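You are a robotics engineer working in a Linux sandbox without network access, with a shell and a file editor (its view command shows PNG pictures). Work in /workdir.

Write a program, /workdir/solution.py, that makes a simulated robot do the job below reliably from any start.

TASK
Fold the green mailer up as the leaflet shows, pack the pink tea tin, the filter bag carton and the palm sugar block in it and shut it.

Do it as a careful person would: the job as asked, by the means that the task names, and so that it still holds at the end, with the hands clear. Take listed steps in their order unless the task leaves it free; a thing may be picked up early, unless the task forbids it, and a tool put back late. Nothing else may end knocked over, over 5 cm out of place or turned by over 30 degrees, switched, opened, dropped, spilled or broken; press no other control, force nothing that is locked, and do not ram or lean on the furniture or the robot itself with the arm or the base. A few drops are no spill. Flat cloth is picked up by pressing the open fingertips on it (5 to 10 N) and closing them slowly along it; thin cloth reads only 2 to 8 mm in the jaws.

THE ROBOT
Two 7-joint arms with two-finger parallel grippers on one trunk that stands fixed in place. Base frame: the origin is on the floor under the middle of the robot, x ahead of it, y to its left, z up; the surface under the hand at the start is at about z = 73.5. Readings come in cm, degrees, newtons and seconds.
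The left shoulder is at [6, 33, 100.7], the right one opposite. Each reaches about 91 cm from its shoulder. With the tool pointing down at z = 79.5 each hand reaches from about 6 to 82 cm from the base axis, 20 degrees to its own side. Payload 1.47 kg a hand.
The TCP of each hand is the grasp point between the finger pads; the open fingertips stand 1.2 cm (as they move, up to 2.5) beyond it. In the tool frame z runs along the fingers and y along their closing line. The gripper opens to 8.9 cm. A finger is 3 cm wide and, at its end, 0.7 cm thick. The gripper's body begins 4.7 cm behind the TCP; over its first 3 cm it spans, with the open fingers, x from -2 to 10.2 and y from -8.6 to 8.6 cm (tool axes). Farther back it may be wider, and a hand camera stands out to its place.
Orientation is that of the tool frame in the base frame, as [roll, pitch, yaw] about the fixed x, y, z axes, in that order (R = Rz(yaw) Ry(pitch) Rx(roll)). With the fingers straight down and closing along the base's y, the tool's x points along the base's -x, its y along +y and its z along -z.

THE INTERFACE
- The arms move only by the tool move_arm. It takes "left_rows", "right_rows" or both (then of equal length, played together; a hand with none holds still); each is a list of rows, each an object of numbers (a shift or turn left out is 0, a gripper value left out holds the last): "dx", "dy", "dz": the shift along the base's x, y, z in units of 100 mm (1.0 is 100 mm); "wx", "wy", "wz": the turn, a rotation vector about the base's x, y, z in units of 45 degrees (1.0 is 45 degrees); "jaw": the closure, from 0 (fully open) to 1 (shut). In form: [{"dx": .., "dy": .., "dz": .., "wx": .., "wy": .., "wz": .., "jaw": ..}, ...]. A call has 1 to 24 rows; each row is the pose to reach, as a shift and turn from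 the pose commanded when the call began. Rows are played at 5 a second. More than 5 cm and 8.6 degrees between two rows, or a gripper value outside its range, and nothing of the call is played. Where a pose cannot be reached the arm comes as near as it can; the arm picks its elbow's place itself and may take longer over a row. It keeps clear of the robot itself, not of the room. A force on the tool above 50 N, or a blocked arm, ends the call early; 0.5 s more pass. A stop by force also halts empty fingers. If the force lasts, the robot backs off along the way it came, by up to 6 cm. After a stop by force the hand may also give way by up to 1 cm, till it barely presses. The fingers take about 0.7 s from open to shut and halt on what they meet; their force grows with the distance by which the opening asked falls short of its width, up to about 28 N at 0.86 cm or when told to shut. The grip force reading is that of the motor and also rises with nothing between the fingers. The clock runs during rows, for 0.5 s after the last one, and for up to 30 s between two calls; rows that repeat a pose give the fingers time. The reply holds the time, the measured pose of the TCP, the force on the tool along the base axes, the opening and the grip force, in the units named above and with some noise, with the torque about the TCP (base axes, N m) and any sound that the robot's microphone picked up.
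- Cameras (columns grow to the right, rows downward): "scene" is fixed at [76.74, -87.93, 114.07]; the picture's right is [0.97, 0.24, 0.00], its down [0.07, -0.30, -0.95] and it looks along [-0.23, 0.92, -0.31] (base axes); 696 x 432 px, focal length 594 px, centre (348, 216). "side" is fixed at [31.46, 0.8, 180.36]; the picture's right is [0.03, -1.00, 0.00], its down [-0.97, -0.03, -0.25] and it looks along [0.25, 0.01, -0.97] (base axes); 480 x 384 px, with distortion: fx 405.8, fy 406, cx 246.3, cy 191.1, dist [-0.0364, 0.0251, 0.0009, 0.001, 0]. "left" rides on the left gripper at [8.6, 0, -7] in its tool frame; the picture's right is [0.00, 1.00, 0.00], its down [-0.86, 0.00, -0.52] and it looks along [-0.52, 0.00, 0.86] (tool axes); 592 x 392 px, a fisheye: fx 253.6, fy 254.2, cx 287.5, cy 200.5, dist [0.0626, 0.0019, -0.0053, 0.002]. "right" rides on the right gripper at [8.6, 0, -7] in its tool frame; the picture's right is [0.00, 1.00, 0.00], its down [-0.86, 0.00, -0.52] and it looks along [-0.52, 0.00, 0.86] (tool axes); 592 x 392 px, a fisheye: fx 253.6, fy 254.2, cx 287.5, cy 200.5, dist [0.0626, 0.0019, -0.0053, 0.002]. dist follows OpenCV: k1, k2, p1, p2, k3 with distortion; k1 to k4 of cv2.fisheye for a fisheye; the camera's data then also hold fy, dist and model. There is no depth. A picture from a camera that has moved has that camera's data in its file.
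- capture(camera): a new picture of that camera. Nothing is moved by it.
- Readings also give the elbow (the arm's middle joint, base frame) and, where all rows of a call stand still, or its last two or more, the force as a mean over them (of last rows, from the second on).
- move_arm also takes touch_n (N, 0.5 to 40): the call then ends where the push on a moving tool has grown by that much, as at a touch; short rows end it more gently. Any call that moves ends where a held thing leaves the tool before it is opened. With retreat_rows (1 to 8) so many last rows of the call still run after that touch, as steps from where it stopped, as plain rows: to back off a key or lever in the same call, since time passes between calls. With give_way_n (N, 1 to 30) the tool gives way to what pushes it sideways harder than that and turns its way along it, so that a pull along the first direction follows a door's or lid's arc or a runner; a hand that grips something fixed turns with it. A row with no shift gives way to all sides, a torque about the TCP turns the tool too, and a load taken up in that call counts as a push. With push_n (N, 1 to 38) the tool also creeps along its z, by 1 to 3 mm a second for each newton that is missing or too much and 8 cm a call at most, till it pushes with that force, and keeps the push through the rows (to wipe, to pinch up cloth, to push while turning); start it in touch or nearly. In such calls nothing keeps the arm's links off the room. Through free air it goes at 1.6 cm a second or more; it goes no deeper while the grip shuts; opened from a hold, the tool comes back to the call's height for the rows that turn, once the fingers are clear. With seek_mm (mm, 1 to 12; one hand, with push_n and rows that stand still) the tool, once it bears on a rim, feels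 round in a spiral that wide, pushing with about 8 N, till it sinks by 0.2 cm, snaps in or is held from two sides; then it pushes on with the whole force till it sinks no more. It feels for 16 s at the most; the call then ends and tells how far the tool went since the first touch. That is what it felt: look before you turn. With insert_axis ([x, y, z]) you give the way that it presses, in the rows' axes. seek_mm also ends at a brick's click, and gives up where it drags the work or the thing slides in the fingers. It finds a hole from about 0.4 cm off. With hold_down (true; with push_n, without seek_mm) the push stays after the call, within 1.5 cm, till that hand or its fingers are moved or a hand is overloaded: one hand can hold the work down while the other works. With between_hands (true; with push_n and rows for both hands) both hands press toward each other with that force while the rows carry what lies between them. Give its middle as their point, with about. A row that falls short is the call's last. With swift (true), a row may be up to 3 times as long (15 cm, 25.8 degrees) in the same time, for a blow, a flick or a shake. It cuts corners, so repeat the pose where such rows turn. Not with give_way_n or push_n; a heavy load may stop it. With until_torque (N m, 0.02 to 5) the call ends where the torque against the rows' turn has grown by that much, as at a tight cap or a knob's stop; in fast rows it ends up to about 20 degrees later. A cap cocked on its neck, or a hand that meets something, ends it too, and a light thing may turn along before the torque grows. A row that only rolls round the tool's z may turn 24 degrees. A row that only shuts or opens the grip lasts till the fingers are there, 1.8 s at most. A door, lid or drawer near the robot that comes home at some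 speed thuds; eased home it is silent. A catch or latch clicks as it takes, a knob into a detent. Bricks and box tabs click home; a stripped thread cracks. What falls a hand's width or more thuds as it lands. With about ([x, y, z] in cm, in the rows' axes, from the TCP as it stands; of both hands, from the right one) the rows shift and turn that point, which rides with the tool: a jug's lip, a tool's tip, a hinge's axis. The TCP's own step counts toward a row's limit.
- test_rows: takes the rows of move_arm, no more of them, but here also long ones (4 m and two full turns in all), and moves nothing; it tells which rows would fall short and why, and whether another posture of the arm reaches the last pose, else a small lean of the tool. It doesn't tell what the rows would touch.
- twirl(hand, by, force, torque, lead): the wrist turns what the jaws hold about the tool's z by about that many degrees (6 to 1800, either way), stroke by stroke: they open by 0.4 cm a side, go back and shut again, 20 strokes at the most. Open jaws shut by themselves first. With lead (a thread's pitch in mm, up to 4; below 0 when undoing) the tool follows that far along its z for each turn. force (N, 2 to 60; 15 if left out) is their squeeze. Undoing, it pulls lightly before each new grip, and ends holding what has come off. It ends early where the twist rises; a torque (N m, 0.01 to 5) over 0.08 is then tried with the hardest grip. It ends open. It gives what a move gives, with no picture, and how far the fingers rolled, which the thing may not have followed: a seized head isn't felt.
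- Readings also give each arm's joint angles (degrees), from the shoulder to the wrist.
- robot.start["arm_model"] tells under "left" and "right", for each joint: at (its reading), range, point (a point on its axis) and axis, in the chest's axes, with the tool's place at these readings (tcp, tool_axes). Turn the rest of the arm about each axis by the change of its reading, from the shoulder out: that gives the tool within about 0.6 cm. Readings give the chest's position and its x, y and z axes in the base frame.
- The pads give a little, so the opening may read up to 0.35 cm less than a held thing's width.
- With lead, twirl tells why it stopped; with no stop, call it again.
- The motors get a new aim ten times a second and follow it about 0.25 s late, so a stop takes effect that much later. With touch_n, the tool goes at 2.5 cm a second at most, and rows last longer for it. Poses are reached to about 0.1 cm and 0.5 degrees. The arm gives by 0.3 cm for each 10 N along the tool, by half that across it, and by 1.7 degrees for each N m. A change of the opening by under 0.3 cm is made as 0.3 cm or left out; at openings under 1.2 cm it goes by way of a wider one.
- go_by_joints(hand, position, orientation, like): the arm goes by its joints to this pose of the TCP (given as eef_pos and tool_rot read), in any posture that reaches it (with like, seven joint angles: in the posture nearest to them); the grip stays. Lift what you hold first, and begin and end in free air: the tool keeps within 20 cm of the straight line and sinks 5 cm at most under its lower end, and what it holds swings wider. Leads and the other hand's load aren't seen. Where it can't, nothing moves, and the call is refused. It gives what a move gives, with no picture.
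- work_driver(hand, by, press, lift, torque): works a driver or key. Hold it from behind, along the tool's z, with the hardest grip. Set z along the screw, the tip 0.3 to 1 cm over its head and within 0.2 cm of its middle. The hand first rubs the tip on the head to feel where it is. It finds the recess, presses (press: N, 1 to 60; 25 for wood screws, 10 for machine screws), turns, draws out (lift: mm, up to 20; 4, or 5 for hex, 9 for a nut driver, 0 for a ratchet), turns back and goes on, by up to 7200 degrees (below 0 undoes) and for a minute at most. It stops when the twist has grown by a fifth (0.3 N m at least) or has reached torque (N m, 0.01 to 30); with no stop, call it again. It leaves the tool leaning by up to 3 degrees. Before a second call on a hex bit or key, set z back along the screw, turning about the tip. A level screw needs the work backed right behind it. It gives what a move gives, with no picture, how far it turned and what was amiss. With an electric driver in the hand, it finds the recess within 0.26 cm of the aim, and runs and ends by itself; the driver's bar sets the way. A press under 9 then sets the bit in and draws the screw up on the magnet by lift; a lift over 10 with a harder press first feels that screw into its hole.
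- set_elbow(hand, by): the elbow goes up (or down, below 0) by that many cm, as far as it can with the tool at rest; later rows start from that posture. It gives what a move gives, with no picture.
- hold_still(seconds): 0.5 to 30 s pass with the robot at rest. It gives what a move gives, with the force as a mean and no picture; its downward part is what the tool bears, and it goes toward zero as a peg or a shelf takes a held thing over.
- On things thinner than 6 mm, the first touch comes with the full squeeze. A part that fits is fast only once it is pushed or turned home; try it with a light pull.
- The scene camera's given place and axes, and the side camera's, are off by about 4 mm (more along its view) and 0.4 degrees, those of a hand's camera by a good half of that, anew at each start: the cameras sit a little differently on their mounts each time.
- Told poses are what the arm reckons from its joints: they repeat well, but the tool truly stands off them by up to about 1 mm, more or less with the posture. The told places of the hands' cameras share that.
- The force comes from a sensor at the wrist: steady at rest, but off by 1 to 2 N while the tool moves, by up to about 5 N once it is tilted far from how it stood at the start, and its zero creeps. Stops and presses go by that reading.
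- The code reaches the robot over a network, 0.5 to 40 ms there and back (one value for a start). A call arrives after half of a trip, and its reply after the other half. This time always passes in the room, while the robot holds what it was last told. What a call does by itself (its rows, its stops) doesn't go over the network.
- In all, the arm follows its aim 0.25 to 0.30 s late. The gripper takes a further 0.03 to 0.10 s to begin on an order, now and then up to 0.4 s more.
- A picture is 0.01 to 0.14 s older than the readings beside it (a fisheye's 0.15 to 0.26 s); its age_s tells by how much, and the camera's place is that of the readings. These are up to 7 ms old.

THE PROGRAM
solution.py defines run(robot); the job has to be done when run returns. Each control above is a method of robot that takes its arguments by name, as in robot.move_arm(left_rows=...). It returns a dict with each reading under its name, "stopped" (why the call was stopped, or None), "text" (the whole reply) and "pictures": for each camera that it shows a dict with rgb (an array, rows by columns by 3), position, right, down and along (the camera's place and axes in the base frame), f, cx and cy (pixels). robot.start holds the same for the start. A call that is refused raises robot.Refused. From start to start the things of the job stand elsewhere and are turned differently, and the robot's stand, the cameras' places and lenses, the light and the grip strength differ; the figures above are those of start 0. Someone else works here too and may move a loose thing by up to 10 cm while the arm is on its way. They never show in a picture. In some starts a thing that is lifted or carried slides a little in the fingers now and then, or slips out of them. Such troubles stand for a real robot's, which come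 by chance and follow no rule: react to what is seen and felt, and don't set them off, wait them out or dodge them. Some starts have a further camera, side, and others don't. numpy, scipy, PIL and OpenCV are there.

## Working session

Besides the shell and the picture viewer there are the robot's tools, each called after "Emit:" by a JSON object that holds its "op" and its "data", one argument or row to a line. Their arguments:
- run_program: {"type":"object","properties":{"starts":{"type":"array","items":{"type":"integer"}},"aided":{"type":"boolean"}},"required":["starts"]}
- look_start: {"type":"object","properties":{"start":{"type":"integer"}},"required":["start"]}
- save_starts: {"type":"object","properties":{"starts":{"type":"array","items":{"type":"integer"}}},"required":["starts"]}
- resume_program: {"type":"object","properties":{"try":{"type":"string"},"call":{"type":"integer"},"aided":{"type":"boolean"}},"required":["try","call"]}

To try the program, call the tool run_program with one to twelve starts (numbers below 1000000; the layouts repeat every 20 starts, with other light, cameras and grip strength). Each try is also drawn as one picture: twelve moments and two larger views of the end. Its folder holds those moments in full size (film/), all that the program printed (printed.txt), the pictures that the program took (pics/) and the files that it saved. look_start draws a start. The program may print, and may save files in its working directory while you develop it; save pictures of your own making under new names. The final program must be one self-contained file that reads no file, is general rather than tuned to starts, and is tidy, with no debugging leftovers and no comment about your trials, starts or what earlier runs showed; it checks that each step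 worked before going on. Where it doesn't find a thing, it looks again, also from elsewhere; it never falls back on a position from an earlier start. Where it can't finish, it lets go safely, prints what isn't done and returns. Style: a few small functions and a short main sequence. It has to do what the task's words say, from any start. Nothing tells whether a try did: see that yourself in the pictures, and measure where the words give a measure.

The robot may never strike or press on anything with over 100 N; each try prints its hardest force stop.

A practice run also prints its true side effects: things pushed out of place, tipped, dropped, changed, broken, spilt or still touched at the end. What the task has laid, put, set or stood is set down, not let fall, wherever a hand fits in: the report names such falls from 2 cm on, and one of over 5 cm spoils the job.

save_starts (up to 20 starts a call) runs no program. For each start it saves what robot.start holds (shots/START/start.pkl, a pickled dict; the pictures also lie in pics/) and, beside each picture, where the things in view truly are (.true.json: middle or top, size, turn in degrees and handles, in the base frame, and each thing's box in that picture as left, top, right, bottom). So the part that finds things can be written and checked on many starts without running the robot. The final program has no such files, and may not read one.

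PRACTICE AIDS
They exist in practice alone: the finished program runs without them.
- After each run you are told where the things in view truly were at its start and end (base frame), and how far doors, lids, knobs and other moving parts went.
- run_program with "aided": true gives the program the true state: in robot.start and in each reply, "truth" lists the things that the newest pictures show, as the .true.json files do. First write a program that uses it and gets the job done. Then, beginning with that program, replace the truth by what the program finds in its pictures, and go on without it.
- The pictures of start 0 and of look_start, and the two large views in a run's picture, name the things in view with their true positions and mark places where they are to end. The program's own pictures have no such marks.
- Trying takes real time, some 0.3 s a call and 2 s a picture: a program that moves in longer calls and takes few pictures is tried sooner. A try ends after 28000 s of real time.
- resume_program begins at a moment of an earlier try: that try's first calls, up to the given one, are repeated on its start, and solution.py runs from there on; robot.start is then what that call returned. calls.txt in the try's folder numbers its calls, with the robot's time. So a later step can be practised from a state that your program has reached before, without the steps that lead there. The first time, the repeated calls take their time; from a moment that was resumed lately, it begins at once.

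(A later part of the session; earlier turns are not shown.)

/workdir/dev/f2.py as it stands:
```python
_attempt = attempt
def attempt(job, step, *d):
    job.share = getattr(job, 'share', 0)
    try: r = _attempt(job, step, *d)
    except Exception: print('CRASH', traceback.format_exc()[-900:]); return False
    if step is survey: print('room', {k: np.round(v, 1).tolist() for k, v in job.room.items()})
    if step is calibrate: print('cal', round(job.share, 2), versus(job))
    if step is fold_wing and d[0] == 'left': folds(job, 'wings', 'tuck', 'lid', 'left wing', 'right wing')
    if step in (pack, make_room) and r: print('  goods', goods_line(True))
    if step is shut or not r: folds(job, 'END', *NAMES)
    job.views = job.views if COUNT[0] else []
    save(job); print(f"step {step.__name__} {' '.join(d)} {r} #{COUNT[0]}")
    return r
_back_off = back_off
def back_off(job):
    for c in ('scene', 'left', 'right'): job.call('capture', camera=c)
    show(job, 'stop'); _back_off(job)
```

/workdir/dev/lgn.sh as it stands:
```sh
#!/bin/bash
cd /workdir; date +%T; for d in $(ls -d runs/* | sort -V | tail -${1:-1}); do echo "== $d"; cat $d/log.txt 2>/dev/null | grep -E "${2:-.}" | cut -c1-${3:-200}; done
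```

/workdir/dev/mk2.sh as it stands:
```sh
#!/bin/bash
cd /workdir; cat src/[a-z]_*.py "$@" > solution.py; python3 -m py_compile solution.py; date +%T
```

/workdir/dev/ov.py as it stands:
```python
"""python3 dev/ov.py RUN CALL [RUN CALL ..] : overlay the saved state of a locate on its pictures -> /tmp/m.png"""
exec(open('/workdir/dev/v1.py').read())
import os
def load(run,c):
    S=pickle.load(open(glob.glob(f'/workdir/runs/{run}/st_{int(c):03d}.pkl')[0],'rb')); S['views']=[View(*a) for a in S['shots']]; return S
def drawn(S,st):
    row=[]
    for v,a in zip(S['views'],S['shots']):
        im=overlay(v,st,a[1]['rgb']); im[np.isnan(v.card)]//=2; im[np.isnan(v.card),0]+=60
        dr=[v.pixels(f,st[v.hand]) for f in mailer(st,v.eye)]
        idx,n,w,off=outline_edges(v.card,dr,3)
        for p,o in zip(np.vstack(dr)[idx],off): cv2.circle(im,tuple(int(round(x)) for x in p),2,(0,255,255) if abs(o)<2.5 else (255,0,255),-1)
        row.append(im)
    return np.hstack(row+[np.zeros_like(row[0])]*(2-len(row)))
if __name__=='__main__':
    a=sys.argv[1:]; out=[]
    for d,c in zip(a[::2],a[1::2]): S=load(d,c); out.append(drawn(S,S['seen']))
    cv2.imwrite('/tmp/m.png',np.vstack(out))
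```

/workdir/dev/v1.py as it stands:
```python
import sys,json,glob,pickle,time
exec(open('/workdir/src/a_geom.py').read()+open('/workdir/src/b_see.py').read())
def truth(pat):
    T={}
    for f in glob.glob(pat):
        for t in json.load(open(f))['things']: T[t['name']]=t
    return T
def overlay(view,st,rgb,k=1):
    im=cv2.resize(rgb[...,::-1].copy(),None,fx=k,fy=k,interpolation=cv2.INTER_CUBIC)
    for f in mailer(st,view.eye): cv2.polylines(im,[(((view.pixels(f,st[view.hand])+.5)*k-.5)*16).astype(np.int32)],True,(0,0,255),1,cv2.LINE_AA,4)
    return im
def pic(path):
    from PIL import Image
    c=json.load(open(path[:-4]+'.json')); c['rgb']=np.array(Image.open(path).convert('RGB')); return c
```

Emit:
{"op": "resume_program", "data": {
  "try": "073_start76",
  "call": 416,
  "aided": true
}}

```text
start 76: the program ran to its end; ended at 729 s after 21 calls; force stops 0; side effects: none; picture: runs/084_start76/film.png
truly, at the start (base frame, cm): green mailer middle [50.2, 12.3, 73.6], turned 1.0 degrees; pink tea tin middle [57.5, -29.0, 75.4], turned 13.0 degrees; green mailer inside top [50.2, 12.7, 73.8], turned 1.0 degrees; filter bag carton middle [56.1, -20.1, 75.3], turned 4.0 degrees; palm sugar block middle [54.7, -11.2, 75.3], turned 12.0 degrees; green mailer left outer wall middle [37.7, 12.0, 73.6], turned to -0.0 degrees (shut 90.0, open 0.0); green mailer left back ear middle [38.4, 21.0, 73.6], turned to 0.0 degrees (shut 90.0, open 0.0); green mailer back wall middle [50.0, 21.4, 73.6], turned to -0.0 degrees (shut 90.0, open 0.0); green mailer left wall top middle [34.2, 11.9, 73.6], turned to -0.0 degrees (shut 90.0, open 0.0); order board middle [56.1, -20.1, 73.9], turned 9.0 degrees; green mailer left front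 ear middle [38.8, 3.1, 73.6], turned to -0.0 degrees (shut 90.0, open 0.0); green mailer front wall middle [50.4, 3.3, 73.6], turned to 0.0 degrees (shut 90.0, open 0.0); green mailer left inner wall middle [30.8, 11.9, 73.6], turned to -0.0 degrees (shut 90.0, open 0.0); green mailer left lid wing middle [39.3, 30.1, 73.6], turned to 0.0 degrees (shut 90.0, open 0.0); green mailer lid middle [49.8, 30.3, 73.6], turned to -0.0 degrees (shut 90.0, open 0.0); green mailer right outer wall middle [62.7, 12.6, 73.6], turned to -0.0 degrees (shut 90.0, open 0.0)
truly, at the end (base frame, cm): green mailer middle [47.9, 19.3, 73.6], turned -90.0 degrees; pink tea tin middle [50.8, 18.1, 74.8], turned 91.0 degrees; filter bag carton middle [45.7, 17.8, 74.7], turned 91.0 degrees; green mailer right wall top middle [47.9, 10.3, 79.9], turned to 93.4 degrees (shut 90.0, open 0.0); green mailer left wall top middle [47.9, 28.3, 79.9], turned to 92.7 degrees (shut 90.0, open 0.0); green mailer right lid wing middle [47.5, 11.0, 78.7], turned to 88.8 degrees (shut 90.0, open 0.0); green mailer left lid wing middle [47.6, 27.5, 78.7], turned to 88.8 degrees (shut 90.0, open 0.0); green mailer lid middle [48.0, 19.3, 81.0], turned to 78.2 degrees (shut 90.0, open 0.0); green mailer right outer wall middle [47.9, 9.9, 76.8], turned to 89.6 degrees (shut 90.0, open 0.0); green mailer left outer wall middle [47.9, 28.6, 76.8], turned to 89.6 degrees (shut 90.0, open 0.0); green mailer tuck flap middle [42.4, 19.3, 79.3], turned to 99.2 degrees (shut 90.0, open 0.0); green mailer front wall middle [42.0, 19.3, 76.8], turned to 89.5 degrees (shut 90.0, open 0.0); green mailer back wall middle [53.8, 19.3, 76.8], turned to 91.1 degrees (shut 90.0, open 0.0); order board middle [56.5,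 -20.1, 73.9], turned 9.0 degrees
truly, parts that move: green mailer left outer wall turns from 90 (shut) to 0 (open) degrees: -0 at the start, -0 to 89.6 on the way, 89.6 at the end; green mailer left back ear turns from 90 (shut) to 0 (open) degrees: 0 at the start, 0 to 0 on the way, 0 at the end; green mailer back wall turns from 90 (shut) to 0 (open) degrees: -0 at the start, -0 to 91.2 on the way, 91.1 at the end; green mailer left wall top turns from 90 (shut) to 0 (open) degrees: -0 at the start, -0 to 93.4 on the way, 92.7 at the end; green mailer left front ear turns from 90 (shut) to 0 (open) degrees: -0 at the start, -0 to -0 on the way, -0 at the end; green mailer front wall turns from 90 (shut) to 0 (open) degrees: 0 at the start, 0 to 91.2 on the way, 89.5 at the end; green mailer left inner wall turns from 90 (shut) to 0 (open) degrees: -0 at the start, -0 to 86.7 on the way, 86.7 at the end; green mailer left lid wing turns from 90 (shut) to 0 (open) degrees: 0 at the start, 0 to 153.5 on the way, 88.8 at the end
```

```bash
cd /workdir && export OMP_NUM_THREADS=1; dev/lgn.sh 1; ls runs/084_start76/*.pkl; python3 dev/ov.py 084_start76 $(ls runs/084_start76/*.pkl | sed -n 2p | grep -o '[0-9]*.pkl' | tr -d '.pkl') 084_start76 $(ls runs/084_start76/*.pkl | sed -n 6p | grep -o '[0-9]*.pkl' | tr -d '.pkl')
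```

```text
20:53:14
== runs/084_start76
#420 711s stand_by [47.8,19.3,-90.1] q0.90 err[-0.01,-0.09 -0.1] lid=90/78.2 tuck=88/99.2
#422 714s work [47.9,19.3,-90.5] q0.96 err[0.00,-0.03 -0.5] lid=81/78.2 tuck=88/99.2
#427 718s stand_by [47.8,19.3,-90.3] q0.89 err[-0.04,-0.09 -0.3] lid=90/78.2 tuck=88/99.2
#429 720s work [47.8,19.4,-90.7] q0.94 err[-0.06,-0.08 -0.7] lid=81/78.2 tuck=88/99.2
#434 725s stand_by [47.8,19.3,-90.1] q0.92 err[-0.05,-0.11 -0.1] lid=81/78.2 tuck=90/99.2
#436 727s work [47.8,19.4,-90.9] q0.85 err[-0.14,-0.12 -0.9] lid=80/78.2 tuck=89/99.2
runs/084_start76/st_420.pkl
runs/084_start76/st_422.pkl
runs/084_start76/st_427.pkl
runs/084_start76/st_429.pkl
runs/084_start76/st_434.pkl
runs/084_start76/st_436.pkl
```

View /tmp/m.png

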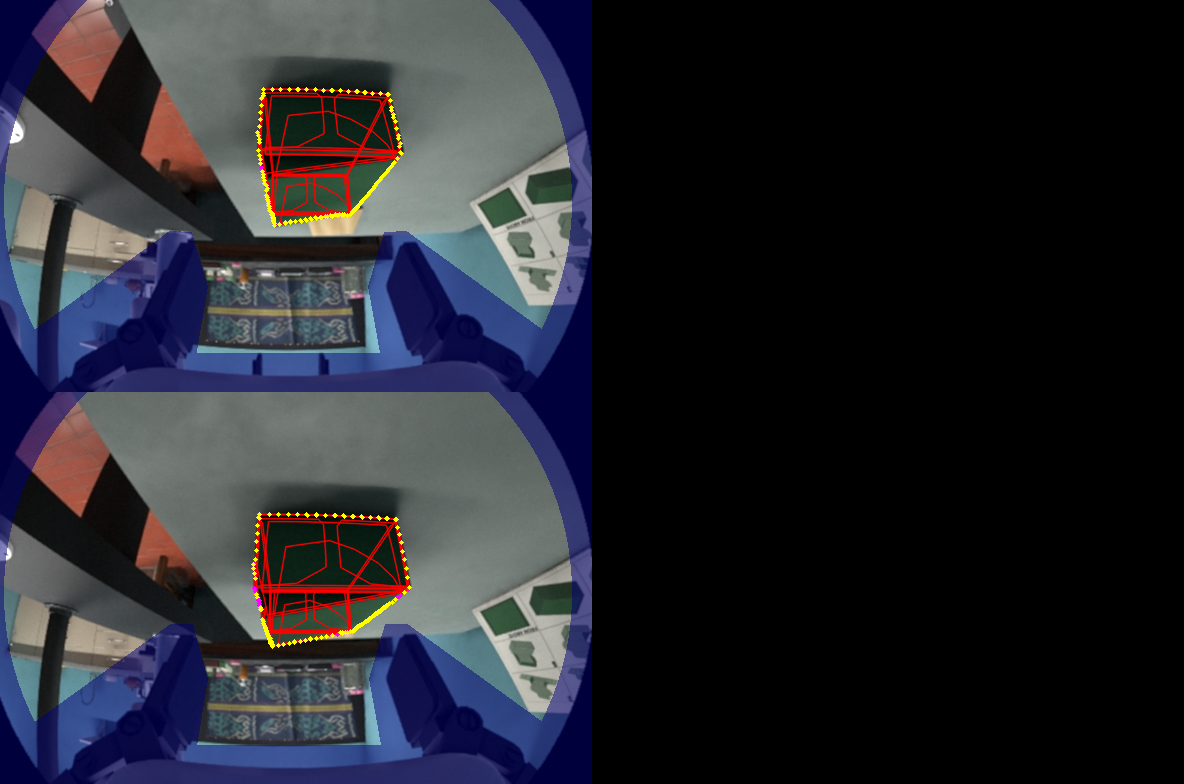

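```bash
cd /workdir && cp -r src /tmp/src_085 && dev/mk2.sh dev/spy.py dev/f2.py
```

```text
20:53:23
```

Emit:
{"op": "run_program", "data": {
  "starts": [81,82,83,84,85,86,87,88,89,90,91,92],
  "aided": true
}}

```text
start 81: the program ran to its end; ended at 689 s after 406 calls; force stops 0; side effects: none; picture: runs/085_start81/film.png
truly, at the start (base frame, cm): green mailer middle [43.9, 12.2, 73.6], turned -126.0 degrees; pink tea tin middle [61.8, -27.3, 75.4], turned 61.0 degrees; green mailer inside top [44.2, 12.0, 73.8], turned -126.0 degrees; filter bag carton middle [54.2, -22.4, 75.3], turned 52.0 degrees; palm sugar block middle [46.6, -17.6, 75.3], turned 60.0 degrees; green mailer left outer wall middle [51.2, 22.4, 73.6], turned to -0.0 degrees (shut 90.0, open 0.0); order board middle [54.2, -22.4, 73.9], turned 57.0 degrees; green mailer left wall top middle [53.2, 25.2, 73.6], turned to 0.0 degrees (shut 90.0, open 0.0); green mailer left back ear middle [57.9, 16.4, 73.6], turned to 0.0 degrees (shut 90.0, open 0.0); green mailer left front ear middle [43.5, 26.9, 73.6], turned to -0.0 degrees (shut 90.0, open 0.0); green mailer left inner wall middle [55.2, 28.0, 73.6], turned to 0.0 degrees (shut 90.0, open 0.0); green mailer back wall middle [51.2, 6.9, 73.6], turned to -0.0 degrees (shut 90.0, open 0.0); green mailer front wall middle [36.6, 17.5, 73.6], turned to 0.0 degrees (shut 90.0, open 0.0); green mailer right lid wing middle [52.3, -6.9, 73.6], turned to 0.0 degrees (shut 90.0, open 0.0); green mailer left lid wing middle [64.6, 10.2, 73.6], turned to 0.0 degrees (shut 90.0, open 0.0); green mailer lid middle [58.4, 1.7, 73.6], turned to -0.0 degrees (shut 90.0, open 0.0)
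truly, at the end (base frame, cm): green mailer middle [49.2, 19.5, 73.6], turned -92.0 degrees; pink tea tin middle [52.3, 18.3, 74.8], turned 88.0 degrees; filter bag carton middle [46.9, 18.2, 74.7], turned 88.0 degrees; palm sugar block middle [49.9, 24.9, 74.7], turned 178.0 degrees; green mailer right wall top middle [48.9, 10.5, 79.9], turned to 93.4 degrees (shut 90.0, open 0.0); green mailer left wall top middle [49.5, 28.5, 79.9], turned to 92.7 degrees (shut 90.0, open 0.0); green mailer right lid wing middle [49.0, 11.3, 77.4], turned to 89.1 degrees (shut 90.0, open 0.0); green mailer left lid wing middle [49.5, 27.7, 77.4], turned to 89.7 degrees (shut 90.0, open 0.0); green mailer right outer wall middle [48.9, 10.2, 76.8], turned to 89.6 degrees (shut 90.0, open 0.0); green mailer right front ear middle [45.6, 10.6, 76.7], turned to 89.5 degrees (shut 90.0, open 0.0); green mailer left outer wall middle [49.5, 28.9, 76.8], turned to 89.6 degrees (shut 90.0, open 0.0); green mailer left front ear middle [46.2, 28.6, 76.7], turned to 89.5 degrees (shut 90.0, open 0.0); green mailer right inner wall middle [48.9, 10.9, 76.8], turned to 85.9 degrees (shut 90.0, open 0.0); green mailer left inner wall middle [49.4, 28.2, 76.8], turned to 86.7 degrees (shut 90.0, open 0.0); green mailer lid middle [49.2, 19.5, 79.8], turned to 91.0 degrees (shut 90.0, open 0.0); green mailer right back ear middle [52.1, 10.4, 76.6], turned to 89.5 degrees (shut 90.0, open 0.0)
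truly, parts that move: green mailer left outer wall turns from 90 (shut) to 0 (open) degrees: -0 at the start, -0.1 to 90.4 on the way, 89.6 at the end; green mailer left wall top turns from 90 (shut) to 0 (open) degrees: 0 at the start, -0.6 to 97.2 on the way, 92.7 at the end; green mailer left back ear turns from 90 (shut) to 0 (open) degrees: 0 at the start, -49.9 to 153.4 on the way, 89.5 at the end; green mailer left front ear turns from 90 (shut) to 0 (open) degrees: -0 at the start, -56.6 to 151.6 on the way, 89.5 at the end; green mailer left inner wall turns from 90 (shut) to 0 (open) degrees: 0 at the start, 0 to 109.4 on the way, 86.7 at the end; green mailer back wall turns from 90 (shut) to 0 (open) degrees: -0 at the start, -0 to 154 on the way, 90.9 at the end; green mailer front wall turns from 90 (shut) to 0 (open) degrees: 0 at the start, 0 to 154.4 on the way, 89.5 at the end; green mailer right lid wing turns from 90 (shut) to 0 (open) degrees: 0 at the start, -1.8 to 152.8 on the way, 89.1 at the end

start 82: the program ran to its end; ended at 717 s after 416 calls; force stops 0; side effects: none; picture: runs/085_start82/film.png
truly, at the start (base frame, cm): green mailer middle [48.7, 16.5, 73.6], turned -83.0 degrees; pink tea tin middle [64.9, -24.9, 75.4], turned 68.0 degrees; green mailer inside top [49.1, 16.6, 73.8], turned -83.0 degrees; filter bag carton middle [56.8, -20.9, 75.3], turned 59.0 degrees; palm sugar block middle [48.8, -16.9, 75.3], turned 67.0 degrees; green mailer front wall middle [39.7, 15.4, 73.6], turned to 0.0 degrees (shut 90.0, open 0.0); green mailer right front ear middle [41.3, 3.9, 73.6], turned to -0.0 degrees (shut 90.0, open 0.0); green mailer right outer wall middle [50.2, 4.1, 73.6], turned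 to -0.0 degrees (shut 90.0, open 0.0); green mailer back wall middle [57.7, 17.6, 73.6], turned to -0.0 degrees (shut 90.0, open 0.0); green mailer right wall top middle [50.7, 0.7, 73.6], turned to 0.0 degrees (shut 90.0, open 0.0); green mailer left front ear middle [38.4, 27.0, 73.6], turned to -0.0 degrees (shut 90.0, open 0.0); green mailer left outer wall middle [47.2, 28.9, 73.6], turned to -0.0 degrees (shut 90.0, open 0.0); green mailer right back ear middle [59.0, 6.1, 73.6], turned to 0.0 degrees (shut 90.0, open 0.0); green mailer right inner wall middle [51.1, -2.7, 73.6], turned to 0.0 degrees (shut 90.0, open 0.0); order board middle [56.8, -20.9, 73.9], turned 64.0 degrees; green mailer left wall top middle [46.7, 32.4, 73.6], turned to 0.0 degrees (shut 90.0, open 0.0)
truly, at the end (base frame, cm): green mailer middle [48.2, 19.8, 73.6], turned -92.0 degrees; pink tea tin middle [51.3, 18.4, 74.8], turned 88.0 degrees; green mailer inside top [48.6, 19.8, 73.8], turned -92.0 degrees; filter bag carton middle [46.0, 18.3, 74.7], turned 90.0 degrees; palm sugar block middle [49.0, 25.3, 74.7], turned 176.0 degrees; green mailer right wall top middle [47.9, 10.8, 79.9], turned to 92.6 degrees (shut 90.0, open 0.0); green mailer left wall top middle [48.5, 28.8, 79.9], turned to 92.9 degrees (shut 90.0, open 0.0); green mailer right lid wing middle [47.9, 11.5, 77.4], turned to 89.0 degrees (shut 90.0, open 0.0); green mailer left lid wing middle [48.5, 27.9, 77.4], turned to 91.1 degrees (shut 90.0, open 0.0); green mailer left front ear middle [45.2, 28.9, 76.7], turned to 89.5 degrees (shut 90.0, open 0.0); green mailer right front ear middle [44.5, 10.9, 76.7], turned to 89.5 degrees (shut 90.0, open 0.0); green mailer left outer wall middle [48.5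, 29.1, 76.8], turned to 89.6 degrees (shut 90.0, open 0.0); green mailer right outer wall middle [47.9, 10.4, 76.8], turned to 89.6 degrees (shut 90.0, open 0.0); green mailer right inner wall middle [47.9, 11.1, 76.8], turned to 86.7 degrees (shut 90.0, open 0.0); green mailer left inner wall middle [48.5, 28.4, 76.8], turned to 86.4 degrees (shut 90.0, open 0.0); green mailer lid middle [48.2, 19.8, 79.8], turned to 90.5 degrees (shut 90.0, open 0.0)
truly, parts that move: green mailer front wall turns from 90 (shut) to 0 (open) degrees: 0 at the start, 0 to 151.8 on the way, 89.2 at the end; green mailer right front ear turns from 90 (shut) to 0 (open) degrees: -0 at the start, -47.5 to 152.5 on the way, 89.5 at the end; green mailer right outer wall turns from 90 (shut) to 0 (open) degrees: -0 at the start, -0 to 90.4 on the way, 89.6 at the end; green mailer back wall turns from 90 (shut) to 0 (open) degrees: -0 at the start, -0 to 151.6 on the way, 91.2 at the end; green mailer right wall top turns from 90 (shut) to 0 (open) degrees: 0 at the start, 0 to 98.3 on the way, 92.6 at the end; green mailer left front ear turns from 90 (shut) to 0 (open) degrees: -0 at the start, -47.5 to 151.6 on the way, 89.5 at the end; green mailer left outer wall turns from 90 (shut) to 0 (open) degrees: -0 at the start, -0 to 90.4 on the way, 89.6 at the end; green mailer right back ear turns from 90 (shut) to 0 (open) degrees: 0 at the start, -41.1 to 159.7 on the way, 89.5 at the end

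start 83: the program ran to its end; ended at 790 s after 476 calls; force stops 0; side effects: none; picture: runs/085_start83/film.png
truly, at the start (base frame, cm): green mailer middle [40.2, 10.9, 73.6], turned -47.0 degrees; pink tea tin middle [54.0, -26.8, 75.4], turned -98.0 degrees; green mailer inside top [40.5, 11.2, 73.8], turned -47.0 degrees; filter bag carton middle [62.8, -28.6, 75.3], turned -107.0 degrees; palm sugar block middle [71.6, -30.4, 75.3], turned -99.0 degrees; green mailer back wall middle [46.8, 17.1, 73.6], turned to -0.0 degrees (shut 90.0, open 0.0); green mailer left back ear middle [38.7, 25.5, 73.6], turned to 0.0 degrees (shut 90.0, open 0.0); green mailer right back ear middle [54.7, 8.6, 73.6], turned to 0.0 degrees (shut 90.0, open 0.0); green mailer lid middle [53.2, 23.2, 73.6], turned to -0.0 degrees (shut 90.0, open 0.0); green mailer left outer wall middle [31.6, 20.0, 73.6], turned to -0.0 degrees (shut 90.0, open 0.0); green mailer right outer wall middle [48.8, 1.8, 73.6], turned to -0.0 degrees (shut 90.0, open 0.0); green mailer front wall middle [33.6, 4.7, 73.6], turned to 0.0 degrees (shut 90.0, open 0.0); green mailer left lid wing middle [46.1, 30.9, 73.6], turned to 0.0 degrees (shut 90.0, open 0.0); green mailer right lid wing middle [60.5, 15.6, 73.6], turned to 0.0 degrees (shut 90.0, open 0.0); green mailer left wall top middle [29.2, 22.5, 73.6], turned to 0.0 degrees (shut 90.0, open 0.0); green mailer right wall top middle [51.2, -0.7, 73.6], turned to 0.0 degrees (shut 90.0, open 0.0)
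truly, at the end (base frame, cm): green mailer middle [49.9, 16.1, 73.6], turned -92.0 degrees; pink tea tin middle [52.9, 14.6, 74.8], turned 88.0 degrees; green mailer inside top [50.3, 16.1, 73.8], turned -92.0 degrees; filter bag carton middle [47.9, 14.4, 74.7], turned 88.0 degrees; palm sugar block middle [50.8, 21.4, 74.7], turned -2.0 degrees; green mailer right wall top middle [49.6, 7.1, 79.9], turned to 93.3 degrees (shut 90.0, open 0.0); green mailer left wall top middle [50.1, 25.1, 79.9], turned to 92.0 degrees (shut 90.0, open 0.0); green mailer right lid wing middle [49.7, 7.9, 77.4], turned to 89.0 degrees (shut 90.0, open 0.0); green mailer left lid wing middle [50.2, 24.3, 77.4], turned to 89.7 degrees (shut 90.0, open 0.0); green mailer right front ear middle [46.3, 7.2, 76.7], turned to 89.5 degrees (shut 90.0, open 0.0); green mailer right outer wall middle [49.6, 6.7, 76.8], turned to 89.6 degrees (shut 90.0, open 0.0); green mailer left outer wall middle [50.1, 25.4, 76.8], turned to 89.6 degrees (shut 90.0, open 0.0); green mailer left front ear middle [46.8, 25.2, 76.7], turned to 89.5 degrees (shut 90.0, open 0.0); green mailer right inner wall middle [49.6, 7.5, 76.8], turned to 86.1 degrees (shut 90.0, open 0.0); green mailer left inner wall middle [50.1, 24.7, 76.8], turned to 87.3 degrees (shut 90.0, open 0.0); green mailer lid middle [49.9, 16.1, 79.8], turned to 90.8 degrees (shut 90.0, open 0.0)
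truly, parts that move: green mailer back wall turns from 90 (shut) to 0 (open) degrees: -0 at the start, -0 to 153.3 on the way, 91.1 at the end; green mailer left back ear turns from 90 (shut) to 0 (open) degrees: 0 at the start, -47.6 to 153.6 on the way, 89.5 at the end; green mailer right back ear turns from 90 (shut) to 0 (open) degrees: 0 at the start, -47.6 to 160.2 on the way, 89.5 at the end; green mailer lid turns from 90 (shut) to 0 (open) degrees: -0 at the start, -25.7 to 90.8 on the way, 90.8 at the end; green mailer left outer wall turns from 90 (shut) to 0 (open) degrees: -0 at the start, -0.2 to 90.4 on the way, 89.6 at the end; green mailer right outer wall turns from 90 (shut) to 0 (open) degrees: -0 at the start, -0 to 90.4 on the way, 89.6 at the end; green mailer front wall turns from 90 (shut) to 0 (open) degrees: 0 at the start, 0 to 152.7 on the way, 89.3 at the end; green mailer left lid wing turns from 90 (shut) to 0 (open) degrees: 0 at the start, 0 to 153.6 on the way, 89.7 at the end

start 84: the program ran to its end; ended at 466 s after 287 calls; force stops 0; side effects: none; picture: runs/085_start84/film.png
truly, at the start (base frame, cm): green mailer middle [42.5, 24.2, 73.6], turned -121.0 degrees; pink tea tin middle [34.9, -12.1, 75.4], turned -83.0 degrees; green mailer inside top [42.8, 24.0, 73.8], turned -121.0 degrees; filter bag carton middle [43.9, -11.7, 75.3], turned -92.0 degrees; palm sugar block middle [52.9, -11.3, 75.3], turned -84.0 degrees; order board middle [43.9, -11.7, 73.9], turned -87.0 degrees; green mailer right lid wing middle [52.5, 5.9, 73.6], turned to 0.0 degrees (shut 90.0, open 0.0); green mailer right back ear middle [44.1, 9.7, 73.6], turned to 0.0 degrees (shut 90.0, open 0.0); green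 mailer front wall middle [34.8, 28.9, 73.6], turned to 0.0 degrees (shut 90.0, open 0.0); green mailer right outer wall middle [36.0, 13.5, 73.6], turned to -0.0 degrees (shut 90.0, open 0.0); green mailer back wall middle [50.2, 19.6, 73.6], turned to -0.0 degrees (shut 90.0, open 0.0); green mailer right inner wall middle [32.5, 7.6, 73.6], turned to 0.0 degrees (shut 90.0, open 0.0); green mailer right front ear middle [28.8, 18.9, 73.6], turned to -0.0 degrees (shut 90.0, open 0.0); green mailer right wall top middle [34.2, 10.6, 73.6], turned to 0.0 degrees (shut 90.0, open 0.0); green mailer left outer wall middle [48.9, 35.0, 73.6], turned to -0.0 degrees (shut 90.0, open 0.0); green mailer left front ear middle [40.8, 38.8, 73.6], turned to -0.0 degrees (shut 90.0, open 0.0)
truly, at the end (base frame, cm): green mailer middle [48.4, 20.5, 73.6], turned -90.0 degrees; pink tea tin middle [34.9, -12.1, 75.4], turned -83.0 degrees; green mailer inside top [48.8, 20.5, 73.8], turned -90.0 degrees; filter bag carton middle [43.9, -11.7, 75.3], turned -92.0 degrees; palm sugar block middle [49.1, 25.5, 74.7], turned -179.0 degrees; green mailer lid middle [54.6, 20.5, 85.7], turned to -1.5 degrees (shut 90.0, open 0.0); green mailer left wall top middle [48.4, 29.5, 79.9], turned to 93.5 degrees (shut 90.0, open 0.0); green mailer front wall middle [42.5, 20.5, 76.8], turned to 90.0 degrees (shut 90.0, open 0.0); green mailer left inner wall middle [48.4, 29.1, 76.8], turned to 85.8 degrees (shut 90.0, open 0.0); green mailer left front ear middle [45.1, 29.5, 76.7], turned to 89.5 degrees (shut 90.0, open 0.0); green mailer back wall middle [54.3, 20.5, 76.8], turned to 89.4 degrees (shut 90.0, open 0.0); green mailer left outer wall middle [48.4, 29.8, 76.8], turned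 to 89.6 degrees (shut 90.0, open 0.0); green mailer left lid wing middle [54.5, 31.0, 85.8], turned to 0.6 degrees (shut 90.0, open 0.0); green mailer right wall top middle [48.4, 11.5, 80.0], turned to 89.4 degrees (shut 90.0, open 0.0); green mailer left back ear middle [51.7, 29.5, 76.7], turned to 89.5 degrees (shut 90.0, open 0.0); green mailer tuck flap middle [54.8, 20.5, 94.2], turned to 0.7 degrees (shut 90.0, open 0.0)
truly, parts that move: green mailer right lid wing turns from 90 (shut) to 0 (open) degrees: 0 at the start, -1.8 to 0.1 on the way, -1.4 at the end; green mailer right back ear turns from 90 (shut) to 0 (open) degrees: 0 at the start, -42.6 to 161.2 on the way, 89.5 at the end; green mailer front wall turns from 90 (shut) to 0 (open) degrees: 0 at the start, 0 to 152.8 on the way, 90 at the end; green mailer right outer wall turns from 90 (shut) to 0 (open) degrees: -0 at the start, -0 to 90.4 on the way, 89.6 at the end; green mailer back wall turns from 90 (shut) to 0 (open) degrees: -0 at the start, -0 to 152 on the way, 89.4 at the end; green mailer right inner wall turns from 90 (shut) to 0 (open) degrees: 0 at the start, 0 to 109.8 on the way, 90 at the end; green mailer right front ear turns from 90 (shut) to 0 (open) degrees: -0 at the start, -51.1 to 149.1 on the way, 89.5 at the end; green mailer right wall top turns from 90 (shut) to 0 (open) degrees: 0 at the start, 0 to 98.6 on the way, 89.4 at the end

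start 85: the program ran to its end; ended at 715 s after 427 calls; force stops 0; side effects: none; picture: runs/085_start85/film.png
truly, at the start (base frame, cm): green mailer middle [47.3, 8.8, 73.6], turned -111.0 degrees; pink tea tin middle [69.1, -17.5, 75.4], turned 171.0 degrees; green mailer inside top [47.7, 8.6, 73.8], turned -111.0 degrees; filter bag carton middle [67.1, -26.3, 75.3], turned 162.0 degrees; palm sugar block middle [65.2, -35.0, 75.3], turned 170.0 degrees; green mailer front wall middle [38.9, 12.0, 73.6], turned to 0.0 degrees (shut 90.0, open 0.0); green mailer left front ear middle [43.1, 22.8, 73.6], turned to -0.0 degrees (shut 90.0, open 0.0); green mailer left outer wall middle [51.8, 20.4, 73.6], turned to -0.0 degrees (shut 90.0, open 0.0); green mailer left wall top middle [53.0, 23.7, 73.6], turned to 0.0 degrees (shut 90.0, open 0.0); green mailer back wall middle [55.8, 5.5, 73.6], turned to -0.0 degrees (shut 90.0, open 0.0); green mailer left inner wall middle [54.2, 26.9, 73.6], turned to 0.0 degrees (shut 90.0, open 0.0); green mailer left back ear middle [59.8, 16.4, 73.6], turned to 0.0 degrees (shut 90.0, open 0.0); green mailer right front ear middle [34.8, 1.1, 73.6], turned to -0.0 degrees (shut 90.0, open 0.0); green mailer right outer wall middle [42.8, -2.9, 73.6], turned to -0.0 degrees (shut 90.0, open 0.0); green mailer right wall top middle [41.6, -6.2, 73.6], turned to 0.0 degrees (shut 90.0, open 0.0); green mailer right back ear middle [51.5, -5.3, 73.6], turned to 0.0 degrees (shut 90.0, open 0.0)
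truly, at the end (base frame, cm): green mailer middle [49.0, 17.5, 73.6], turned -93.0 degrees; pink tea tin middle [51.9, 16.1, 74.8], turned -93.0 degrees; green mailer inside top [49.4, 17.5, 73.8], turned -93.0 degrees; filter bag carton middle [46.5, 16.2, 74.7], turned -93.0 degrees; palm sugar block middle [49.7, 22.8, 74.7], turned -3.0 degrees; green mailer right wall top middle [48.5, 8.5, 79.9], turned to 93.2 degrees (shut 90.0, open 0.0); green mailer left wall top middle [49.4, 26.5, 79.9], turned to 92.2 degrees (shut 90.0, open 0.0); green mailer right lid wing middle [48.6, 9.3, 77.4], turned to 89.5 degrees (shut 90.0, open 0.0); green mailer left lid wing middle [49.4, 25.7, 77.4], turned to 89.3 degrees (shut 90.0, open 0.0); green mailer right front ear middle [45.2, 8.7, 76.7], turned to 89.5 degrees (shut 90.0, open 0.0); green mailer left outer wall middle [49.4, 26.9, 76.8], turned to 89.6 degrees (shut 90.0, open 0.0); green mailer left front ear middle [46.1, 26.7, 76.7], turned to 89.5 degrees (shut 90.0, open 0.0); green mailer right outer wall middle [48.5, 8.2, 76.8], turned to 89.6 degrees (shut 90.0, open 0.0); green mailer left inner wall middle [49.4, 26.1, 76.8], turned to 87.1 degrees (shut 90.0, open 0.0); green mailer right inner wall middle [48.6, 8.9, 76.8], turned to 86.1 degrees (shut 90.0, open 0.0); green mailer lid middle [49.0, 17.5, 79.7], turned to 91.0 degrees (shut 90.0, open 0.0)
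truly, parts that move: green mailer front wall turns from 90 (shut) to 0 (open) degrees: 0 at the start, 0 to 150.8 on the way, 89.2 at the end; green mailer left front ear turns from 90 (shut) to 0 (open) degrees: -0 at the start, -43.7 to 152 on the way, 89.5 at the end; green mailer left outer wall turns from 90 (shut) to 0 (open) degrees: -0 at the start, -0.3 to 90.4 on the way, 89.6 at the end; green mailer left wall top turns from 90 (shut) to 0 (open) degrees: 0 at the start, -0.6 to 94.9 on the way, 92.2 at the end; green mailer back wall turns from 90 (shut) to 0 (open) degrees: -0 at the start, -0 to 152.4 on the way, 91.2 at the end; green mailer left inner wall turns from 90 (shut) to 0 (open) degrees: 0 at the start, 0 to 108.7 on the way, 87.1 at the end; green mailer left back ear turns from 90 (shut) to 0 (open) degrees: 0 at the start, -43.9 to 154.7 on the way, 89.5 at the end; green mailer right front ear turns from 90 (shut) to 0 (open) degrees: -0 at the start, -43.7 to 150.7 on the way, 89.5 at the end

start 86: the program ran to its end; ended at 435 s after 272 calls; force stops 0; side effects: none; picture: runs/085_start86/film.png
truly, at the start (base frame, cm): green mailer middle [64.3, 13.6, 73.6], turned 10.0 degrees; pink tea tin middle [67.3, -7.5, 75.4], turned 124.0 degrees; green mailer inside top [64.2, 14.0, 73.8], turned 10.0 degrees; filter bag carton middle [59.5, -12.0, 75.3], turned 115.0 degrees; palm sugar block middle [51.7, -16.5, 75.3], turned 123.0 degrees; green mailer left inner wall middle [45.2, 10.2, 73.6], turned to 0.0 degrees (shut 90.0, open 0.0); green mailer left wall top middle [48.6, 10.8, 73.6], turned to 0.0 degrees (shut 90.0, open 0.0); green mailer left back ear middle [51.3, 20.4, 73.6], turned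 to 0.0 degrees (shut 90.0, open 0.0); green mailer left outer wall middle [52.0, 11.4, 73.6], turned to -0.0 degrees (shut 90.0, open 0.0); green mailer left lid wing middle [50.8, 29.5, 73.6], turned to 0.0 degrees (shut 90.0, open 0.0); green mailer left front ear middle [54.5, 2.8, 73.6], turned to -0.0 degrees (shut 90.0, open 0.0); green mailer back wall middle [62.7, 22.6, 73.6], turned to -0.0 degrees (shut 90.0, open 0.0); green mailer lid middle [61.1, 31.3, 73.6], turned to -0.0 degrees (shut 90.0, open 0.0); order board middle [59.5, -12.0, 73.9], turned 120.0 degrees; green mailer front wall middle [65.9, 4.8, 73.6], turned to 0.0 degrees (shut 90.0, open 0.0); green mailer tuck flap middle [59.6, 39.7, 73.6], turned to -0.0 degrees (shut 90.0, open 0.0)
truly, at the end (base frame, cm): green mailer middle [51.2, 28.4, 73.6], turned -92.0 degrees; pink tea tin middle [67.3, -7.5, 75.4], turned 124.0 degrees; green mailer inside top [51.6, 28.4, 73.8], turned -92.0 degrees; filter bag carton middle [59.5, -12.0, 75.3], turned 115.0 degrees; palm sugar block middle [51.7, -16.5, 75.3], turned 123.0 degrees; green mailer tuck flap middle [61.9, 28.0, 93.6], turned to 0.7 degrees (shut 90.0, open 0.0); green mailer left lid wing middle [60.4, 38.6, 85.4], turned to 0.9 degrees (shut 90.0, open 0.0); green mailer lid middle [60.0, 28.1, 85.4], turned to 0.1 degrees (shut 90.0, open 0.0); green mailer right lid wing middle [59.6, 17.5, 85.4], turned to 0.2 degrees (shut 90.0, open 0.0); green mailer left inner wall middle [51.9, 44.2, 78.6], turned to 49.7 degrees (shut 90.0, open 0.0); green mailer left front ear middle [48.1, 37.7, 76.8], turned to 86.6 degrees (shut 90.0, open 0.0); green mailer front wall middle [45.1, 28.7, 76.8], turned to 86.2 degrees (shut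 90.0, open 0.0); green mailer left back ear middle [55.7, 37.3, 77.2], turned to 87.6 degrees (shut 90.0, open 0.0); green mailer right front ear middle [44.1, 17.1, 76.6], turned to -12.0 degrees (shut 90.0, open 0.0); green mailer left wall top middle [51.9, 44.1, 75.2], turned to 30.9 degrees (shut 90.0, open 0.0); green mailer left outer wall middle [51.7, 40.8, 74.3], turned to 12.2 degrees (shut 90.0, open 0.0)
truly, parts that move: green mailer left inner wall turns from 90 (shut) to 0 (open) degrees: 0 at the start, 0 to 111.9 on the way, 49.7 at the end; green mailer left wall top turns from 90 (shut) to 0 (open) degrees: 0 at the start, -0.5 to 79.2 on the way, 30.9 at the end; green mailer left back ear turns from 90 (shut) to 0 (open) degrees: 0 at the start, -28.5 to 152.4 on the way, 87.6 at the end; green mailer left outer wall turns from 90 (shut) to 0 (open) degrees: -0 at the start, -0.5 to 90.4 on the way, 12.2 at the end; green mailer left lid wing turns from 90 (shut) to 0 (open) degrees: 0 at the start, 0 to 1.1 on the way, 0.9 at the end; green mailer left front ear turns from 90 (shut) to 0 (open) degrees: -0 at the start, -27.9 to 150.3 on the way, 86.6 at the end; green mailer back wall turns from 90 (shut) to 0 (open) degrees: -0 at the start, -0 to 148.4 on the way, 76.3 at the end; green mailer lid turns from 90 (shut) to 0 (open) degrees: -0 at the start, -0.1 to 11.2 on the way, 0.1 at the end

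start 87: the program ran to its end; ended at 819 s after 494 calls; force stops 0; side effects: none; picture: runs/085_start87/film.png
truly, at the start (base frame, cm): green mailer middle [44.1, 19.6, 73.6], turned -127.0 degrees; pink tea tin middle [43.1, -18.3, 75.4], turned -80.0 degrees; green mailer inside top [44.4, 19.4, 73.8], turned -127.0 degrees; filter bag carton middle [52.1, -17.4, 75.3], turned -89.0 degrees; palm sugar block middle [61.0, -16.5, 75.3], turned -81.0 degrees; order board middle [52.1, -17.4, 73.9], turned -84.0 degrees; green mailer left outer wall middle [51.7, 29.5, 73.6], turned to -0.0 degrees (shut 90.0, open 0.0); green mailer back wall middle [51.3, 14.1, 73.6], turned to -0.0 degrees (shut 90.0, open 0.0); green mailer left back ear middle [58.2, 23.4, 73.6], turned to 0.0 degrees (shut 90.0, open 0.0); green mailer left wall top middle [53.8, 32.3, 73.6], turned to 0.0 degrees (shut 90.0, open 0.0); green mailer front wall middle [36.9, 25.1, 73.6], turned to 0.0 degrees (shut 90.0, open 0.0); green mailer left front ear middle [44.1, 34.3, 73.6], turned to -0.0 degrees (shut 90.0, open 0.0); green mailer left inner wall middle [55.9, 35.0, 73.6], turned to 0.0 degrees (shut 90.0, open 0.0); green mailer lid middle [58.3, 8.7, 73.6], turned to -0.0 degrees (shut 90.0, open 0.0); green mailer left lid wing middle [64.8, 17.0, 73.6], turned to 0.0 degrees (shut 90.0, open 0.0); green mailer right outer wall middle [36.5, 9.7, 73.6], turned to -0.0 degrees (shut 90.0, open 0.0)
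truly, at the end (base frame, cm): green mailer middle [49.2, 19.4, 73.6], turned -90.0 degrees; pink tea tin middle [52.2, 18.3, 74.8], turned 89.0 degrees; green mailer inside top [49.6, 19.4, 73.8], turned -90.0 degrees; filter bag carton middle [47.1, 17.8, 74.7], turned 91.0 degrees; palm sugar block middle [49.8, 24.5, 74.7], turned -1.0 degrees; green mailer right wall top middle [49.2, 10.4, 79.9], turned to 93.4 degrees (shut 90.0, open 0.0); green mailer left wall top middle [49.2, 28.5, 79.9], turned to 93.2 degrees (shut 90.0, open 0.0); green mailer right lid wing middle [49.3, 11.2, 77.4], turned to 89.0 degrees (shut 90.0, open 0.0); green mailer left lid wing middle [49.2, 27.6, 77.4], turned to 90.5 degrees (shut 90.0, open 0.0); green mailer right front ear middle [45.9, 10.4, 76.7], turned to 89.5 degrees (shut 90.0, open 0.0); green mailer right outer wall middle [49.2, 10.1, 76.8], turned to 89.6 degrees (shut 90.0, open 0.0); green mailer right inner wall middle [49.2, 10.8, 76.8], turned to 86.0 degrees (shut 90.0, open 0.0); green mailer left front ear middle [45.9, 28.4, 76.7], turned to 89.5 degrees (shut 90.0, open 0.0); green mailer left outer wall middle [49.2, 28.8, 76.8], turned to 89.6 degrees (shut 90.0, open 0.0); green mailer left inner wall middle [49.2, 28.1, 76.8], turned to 86.1 degrees (shut 90.0, open 0.0); green mailer lid middle [49.3, 19.4, 79.8], turned to 90.8 degrees (shut 90.0, open 0.0)
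truly, parts that move: green mailer left outer wall turns from 90 (shut) to 0 (open) degrees: -0 at the start, -0.1 to 90.4 on the way, 89.6 at the end; green mailer back wall turns from 90 (shut) to 0 (open) degrees: -0 at the start, -0 to 153.9 on the way, 91.1 at the end; green mailer left back ear turns from 90 (shut) to 0 (open) degrees: 0 at the start, -49.5 to 152.7 on the way, 89.5 at the end; green mailer left wall top turns from 90 (shut) to 0 (open) degrees: 0 at the start, -0.6 to 97.6 on the way, 93.2 at the end; green mailer front wall turns from 90 (shut) to 0 (open) degrees: 0 at the start, 0 to 152.3 on the way, 89.3 at the end; green mailer left front ear turns from 90 (shut) to 0 (open) degrees: -0 at the start, -49.4 to 151.5 on the way, 89.5 at the end; green mailer left inner wall turns from 90 (shut) to 0 (open) degrees: 0 at the start, 0 to 108.2 on the way, 86.1 at the end; green mailer lid turns from 90 (shut) to 0 (open) degrees: -0 at the start, -24.8 to 90.8 on the way, 90.8 at the end

start 88: the program ran to its end; ended at 736 s after 442 calls; force stops 0; side effects: none; picture: runs/085_start88/film.png
truly, at the start (base frame, cm): green mailer middle [57.3, 7.3, 73.6], turned 7.0 degrees; pink tea tin middle [66.8, -26.2, 75.4], turned 89.0 degrees; green mailer inside top [57.3, 7.7, 73.8], turned 7.0 degrees; filter bag carton middle [57.8, -25.4, 75.3], turned 80.0 degrees; palm sugar block middle [48.8, -24.6, 75.3], turned 88.0 degrees; green mailer left back ear middle [44.8, 14.8, 73.6], turned to 0.0 degrees (shut 90.0, open 0.0); green mailer left lid wing middle [44.8, 24.0, 73.6], turned to 0.0 degrees (shut 90.0, open 0.0); green mailer left outer wall middle [44.9, 5.9, 73.6], turned to -0.0 degrees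 (shut 90.0, open 0.0); green mailer left wall top middle [41.5, 5.5, 73.6], turned to 0.0 degrees (shut 90.0, open 0.0); green mailer left inner wall middle [38.0, 5.1, 73.6], turned to 0.0 degrees (shut 90.0, open 0.0); green mailer back wall middle [56.3, 16.3, 73.6], turned to -0.0 degrees (shut 90.0, open 0.0); green mailer lid middle [55.2, 25.1, 73.6], turned to -0.0 degrees (shut 90.0, open 0.0); green mailer left front ear middle [46.8, -2.9, 73.6], turned to -0.0 degrees (shut 90.0, open 0.0); order board middle [57.8, -25.4, 73.9], turned 85.0 degrees; green mailer tuck flap middle [54.3, 33.6, 73.6], turned to -0.0 degrees (shut 90.0, open 0.0); green mailer front wall middle [58.4, -1.6, 73.6], turned to 0.0 degrees (shut 90.0, open 0.0)
truly, at the end (base frame, cm): green mailer middle [49.3, 15.7, 73.6], turned -93.0 degrees; pink tea tin middle [52.4, 14.5, 74.8], turned -93.0 degrees; green mailer inside top [49.7, 15.7, 73.8], turned -93.0 degrees; filter bag carton middle [47.2, 14.4, 74.7], turned -93.0 degrees; palm sugar block middle [50.1, 20.9, 74.7], turned 176.0 degrees; green mailer right wall top middle [48.8, 6.7, 79.9], turned to 93.0 degrees (shut 90.0, open 0.0); green mailer left wall top middle [49.9, 24.7, 79.9], turned to 92.4 degrees (shut 90.0, open 0.0); green mailer right lid wing middle [48.9, 7.5, 77.4], turned to 90.0 degrees (shut 90.0, open 0.0); green mailer left lid wing middle [49.9, 23.9, 77.4], turned to 89.4 degrees (shut 90.0, open 0.0); green mailer right outer wall middle [48.8, 6.4, 76.8], turned to 89.6 degrees (shut 90.0, open 0.0); green mailer right front ear middle [45.5, 6.9, 76.7], turned to 89.5 degrees (shut 90.0, open 0.0); green mailer left outer wall middle [49.9, 25.0, 76.8], turned to 89.6 degrees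 (shut 90.0, open 0.0); green mailer left front ear middle [46.6, 24.9, 76.7], turned to 89.5 degrees (shut 90.0, open 0.0); green mailer right inner wall middle [48.8, 7.1, 76.8], turned to 86.3 degrees (shut 90.0, open 0.0); green mailer left inner wall middle [49.8, 24.3, 76.8], turned to 86.9 degrees (shut 90.0, open 0.0); green mailer lid middle [49.4, 15.7, 79.7], turned to 91.2 degrees (shut 90.0, open 0.0)
truly, parts that move: green mailer left back ear turns from 90 (shut) to 0 (open) degrees: 0 at the start, -44.4 to 153.8 on the way, 89.5 at the end; green mailer left lid wing turns from 90 (shut) to 0 (open) degrees: 0 at the start, 0 to 153 on the way, 89.4 at the end; green mailer left outer wall turns from 90 (shut) to 0 (open) degrees: -0 at the start, -0 to 90.4 on the way, 89.6 at the end; green mailer left wall top turns from 90 (shut) to 0 (open) degrees: 0 at the start, -0.5 to 95.8 on the way, 92.4 at the end; green mailer left inner wall turns from 90 (shut) to 0 (open) degrees: 0 at the start, 0 to 100.8 on the way, 86.9 at the end; green mailer back wall turns from 90 (shut) to 0 (open) degrees: -0 at the start, -0 to 152.5 on the way, 90.9 at the end; green mailer lid turns from 90 (shut) to 0 (open) degrees: -0 at the start, -26.6 to 91.2 on the way, 91.2 at the end; green mailer left front ear turns from 90 (shut) to 0 (open) degrees: -0 at the start, -44.1 to 149.7 on the way, 89.5 at the end

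start 89: the program ran to its end; ended at 924 s after 548 calls; force stops 0; side effects: none; picture: runs/085_start89/film.png
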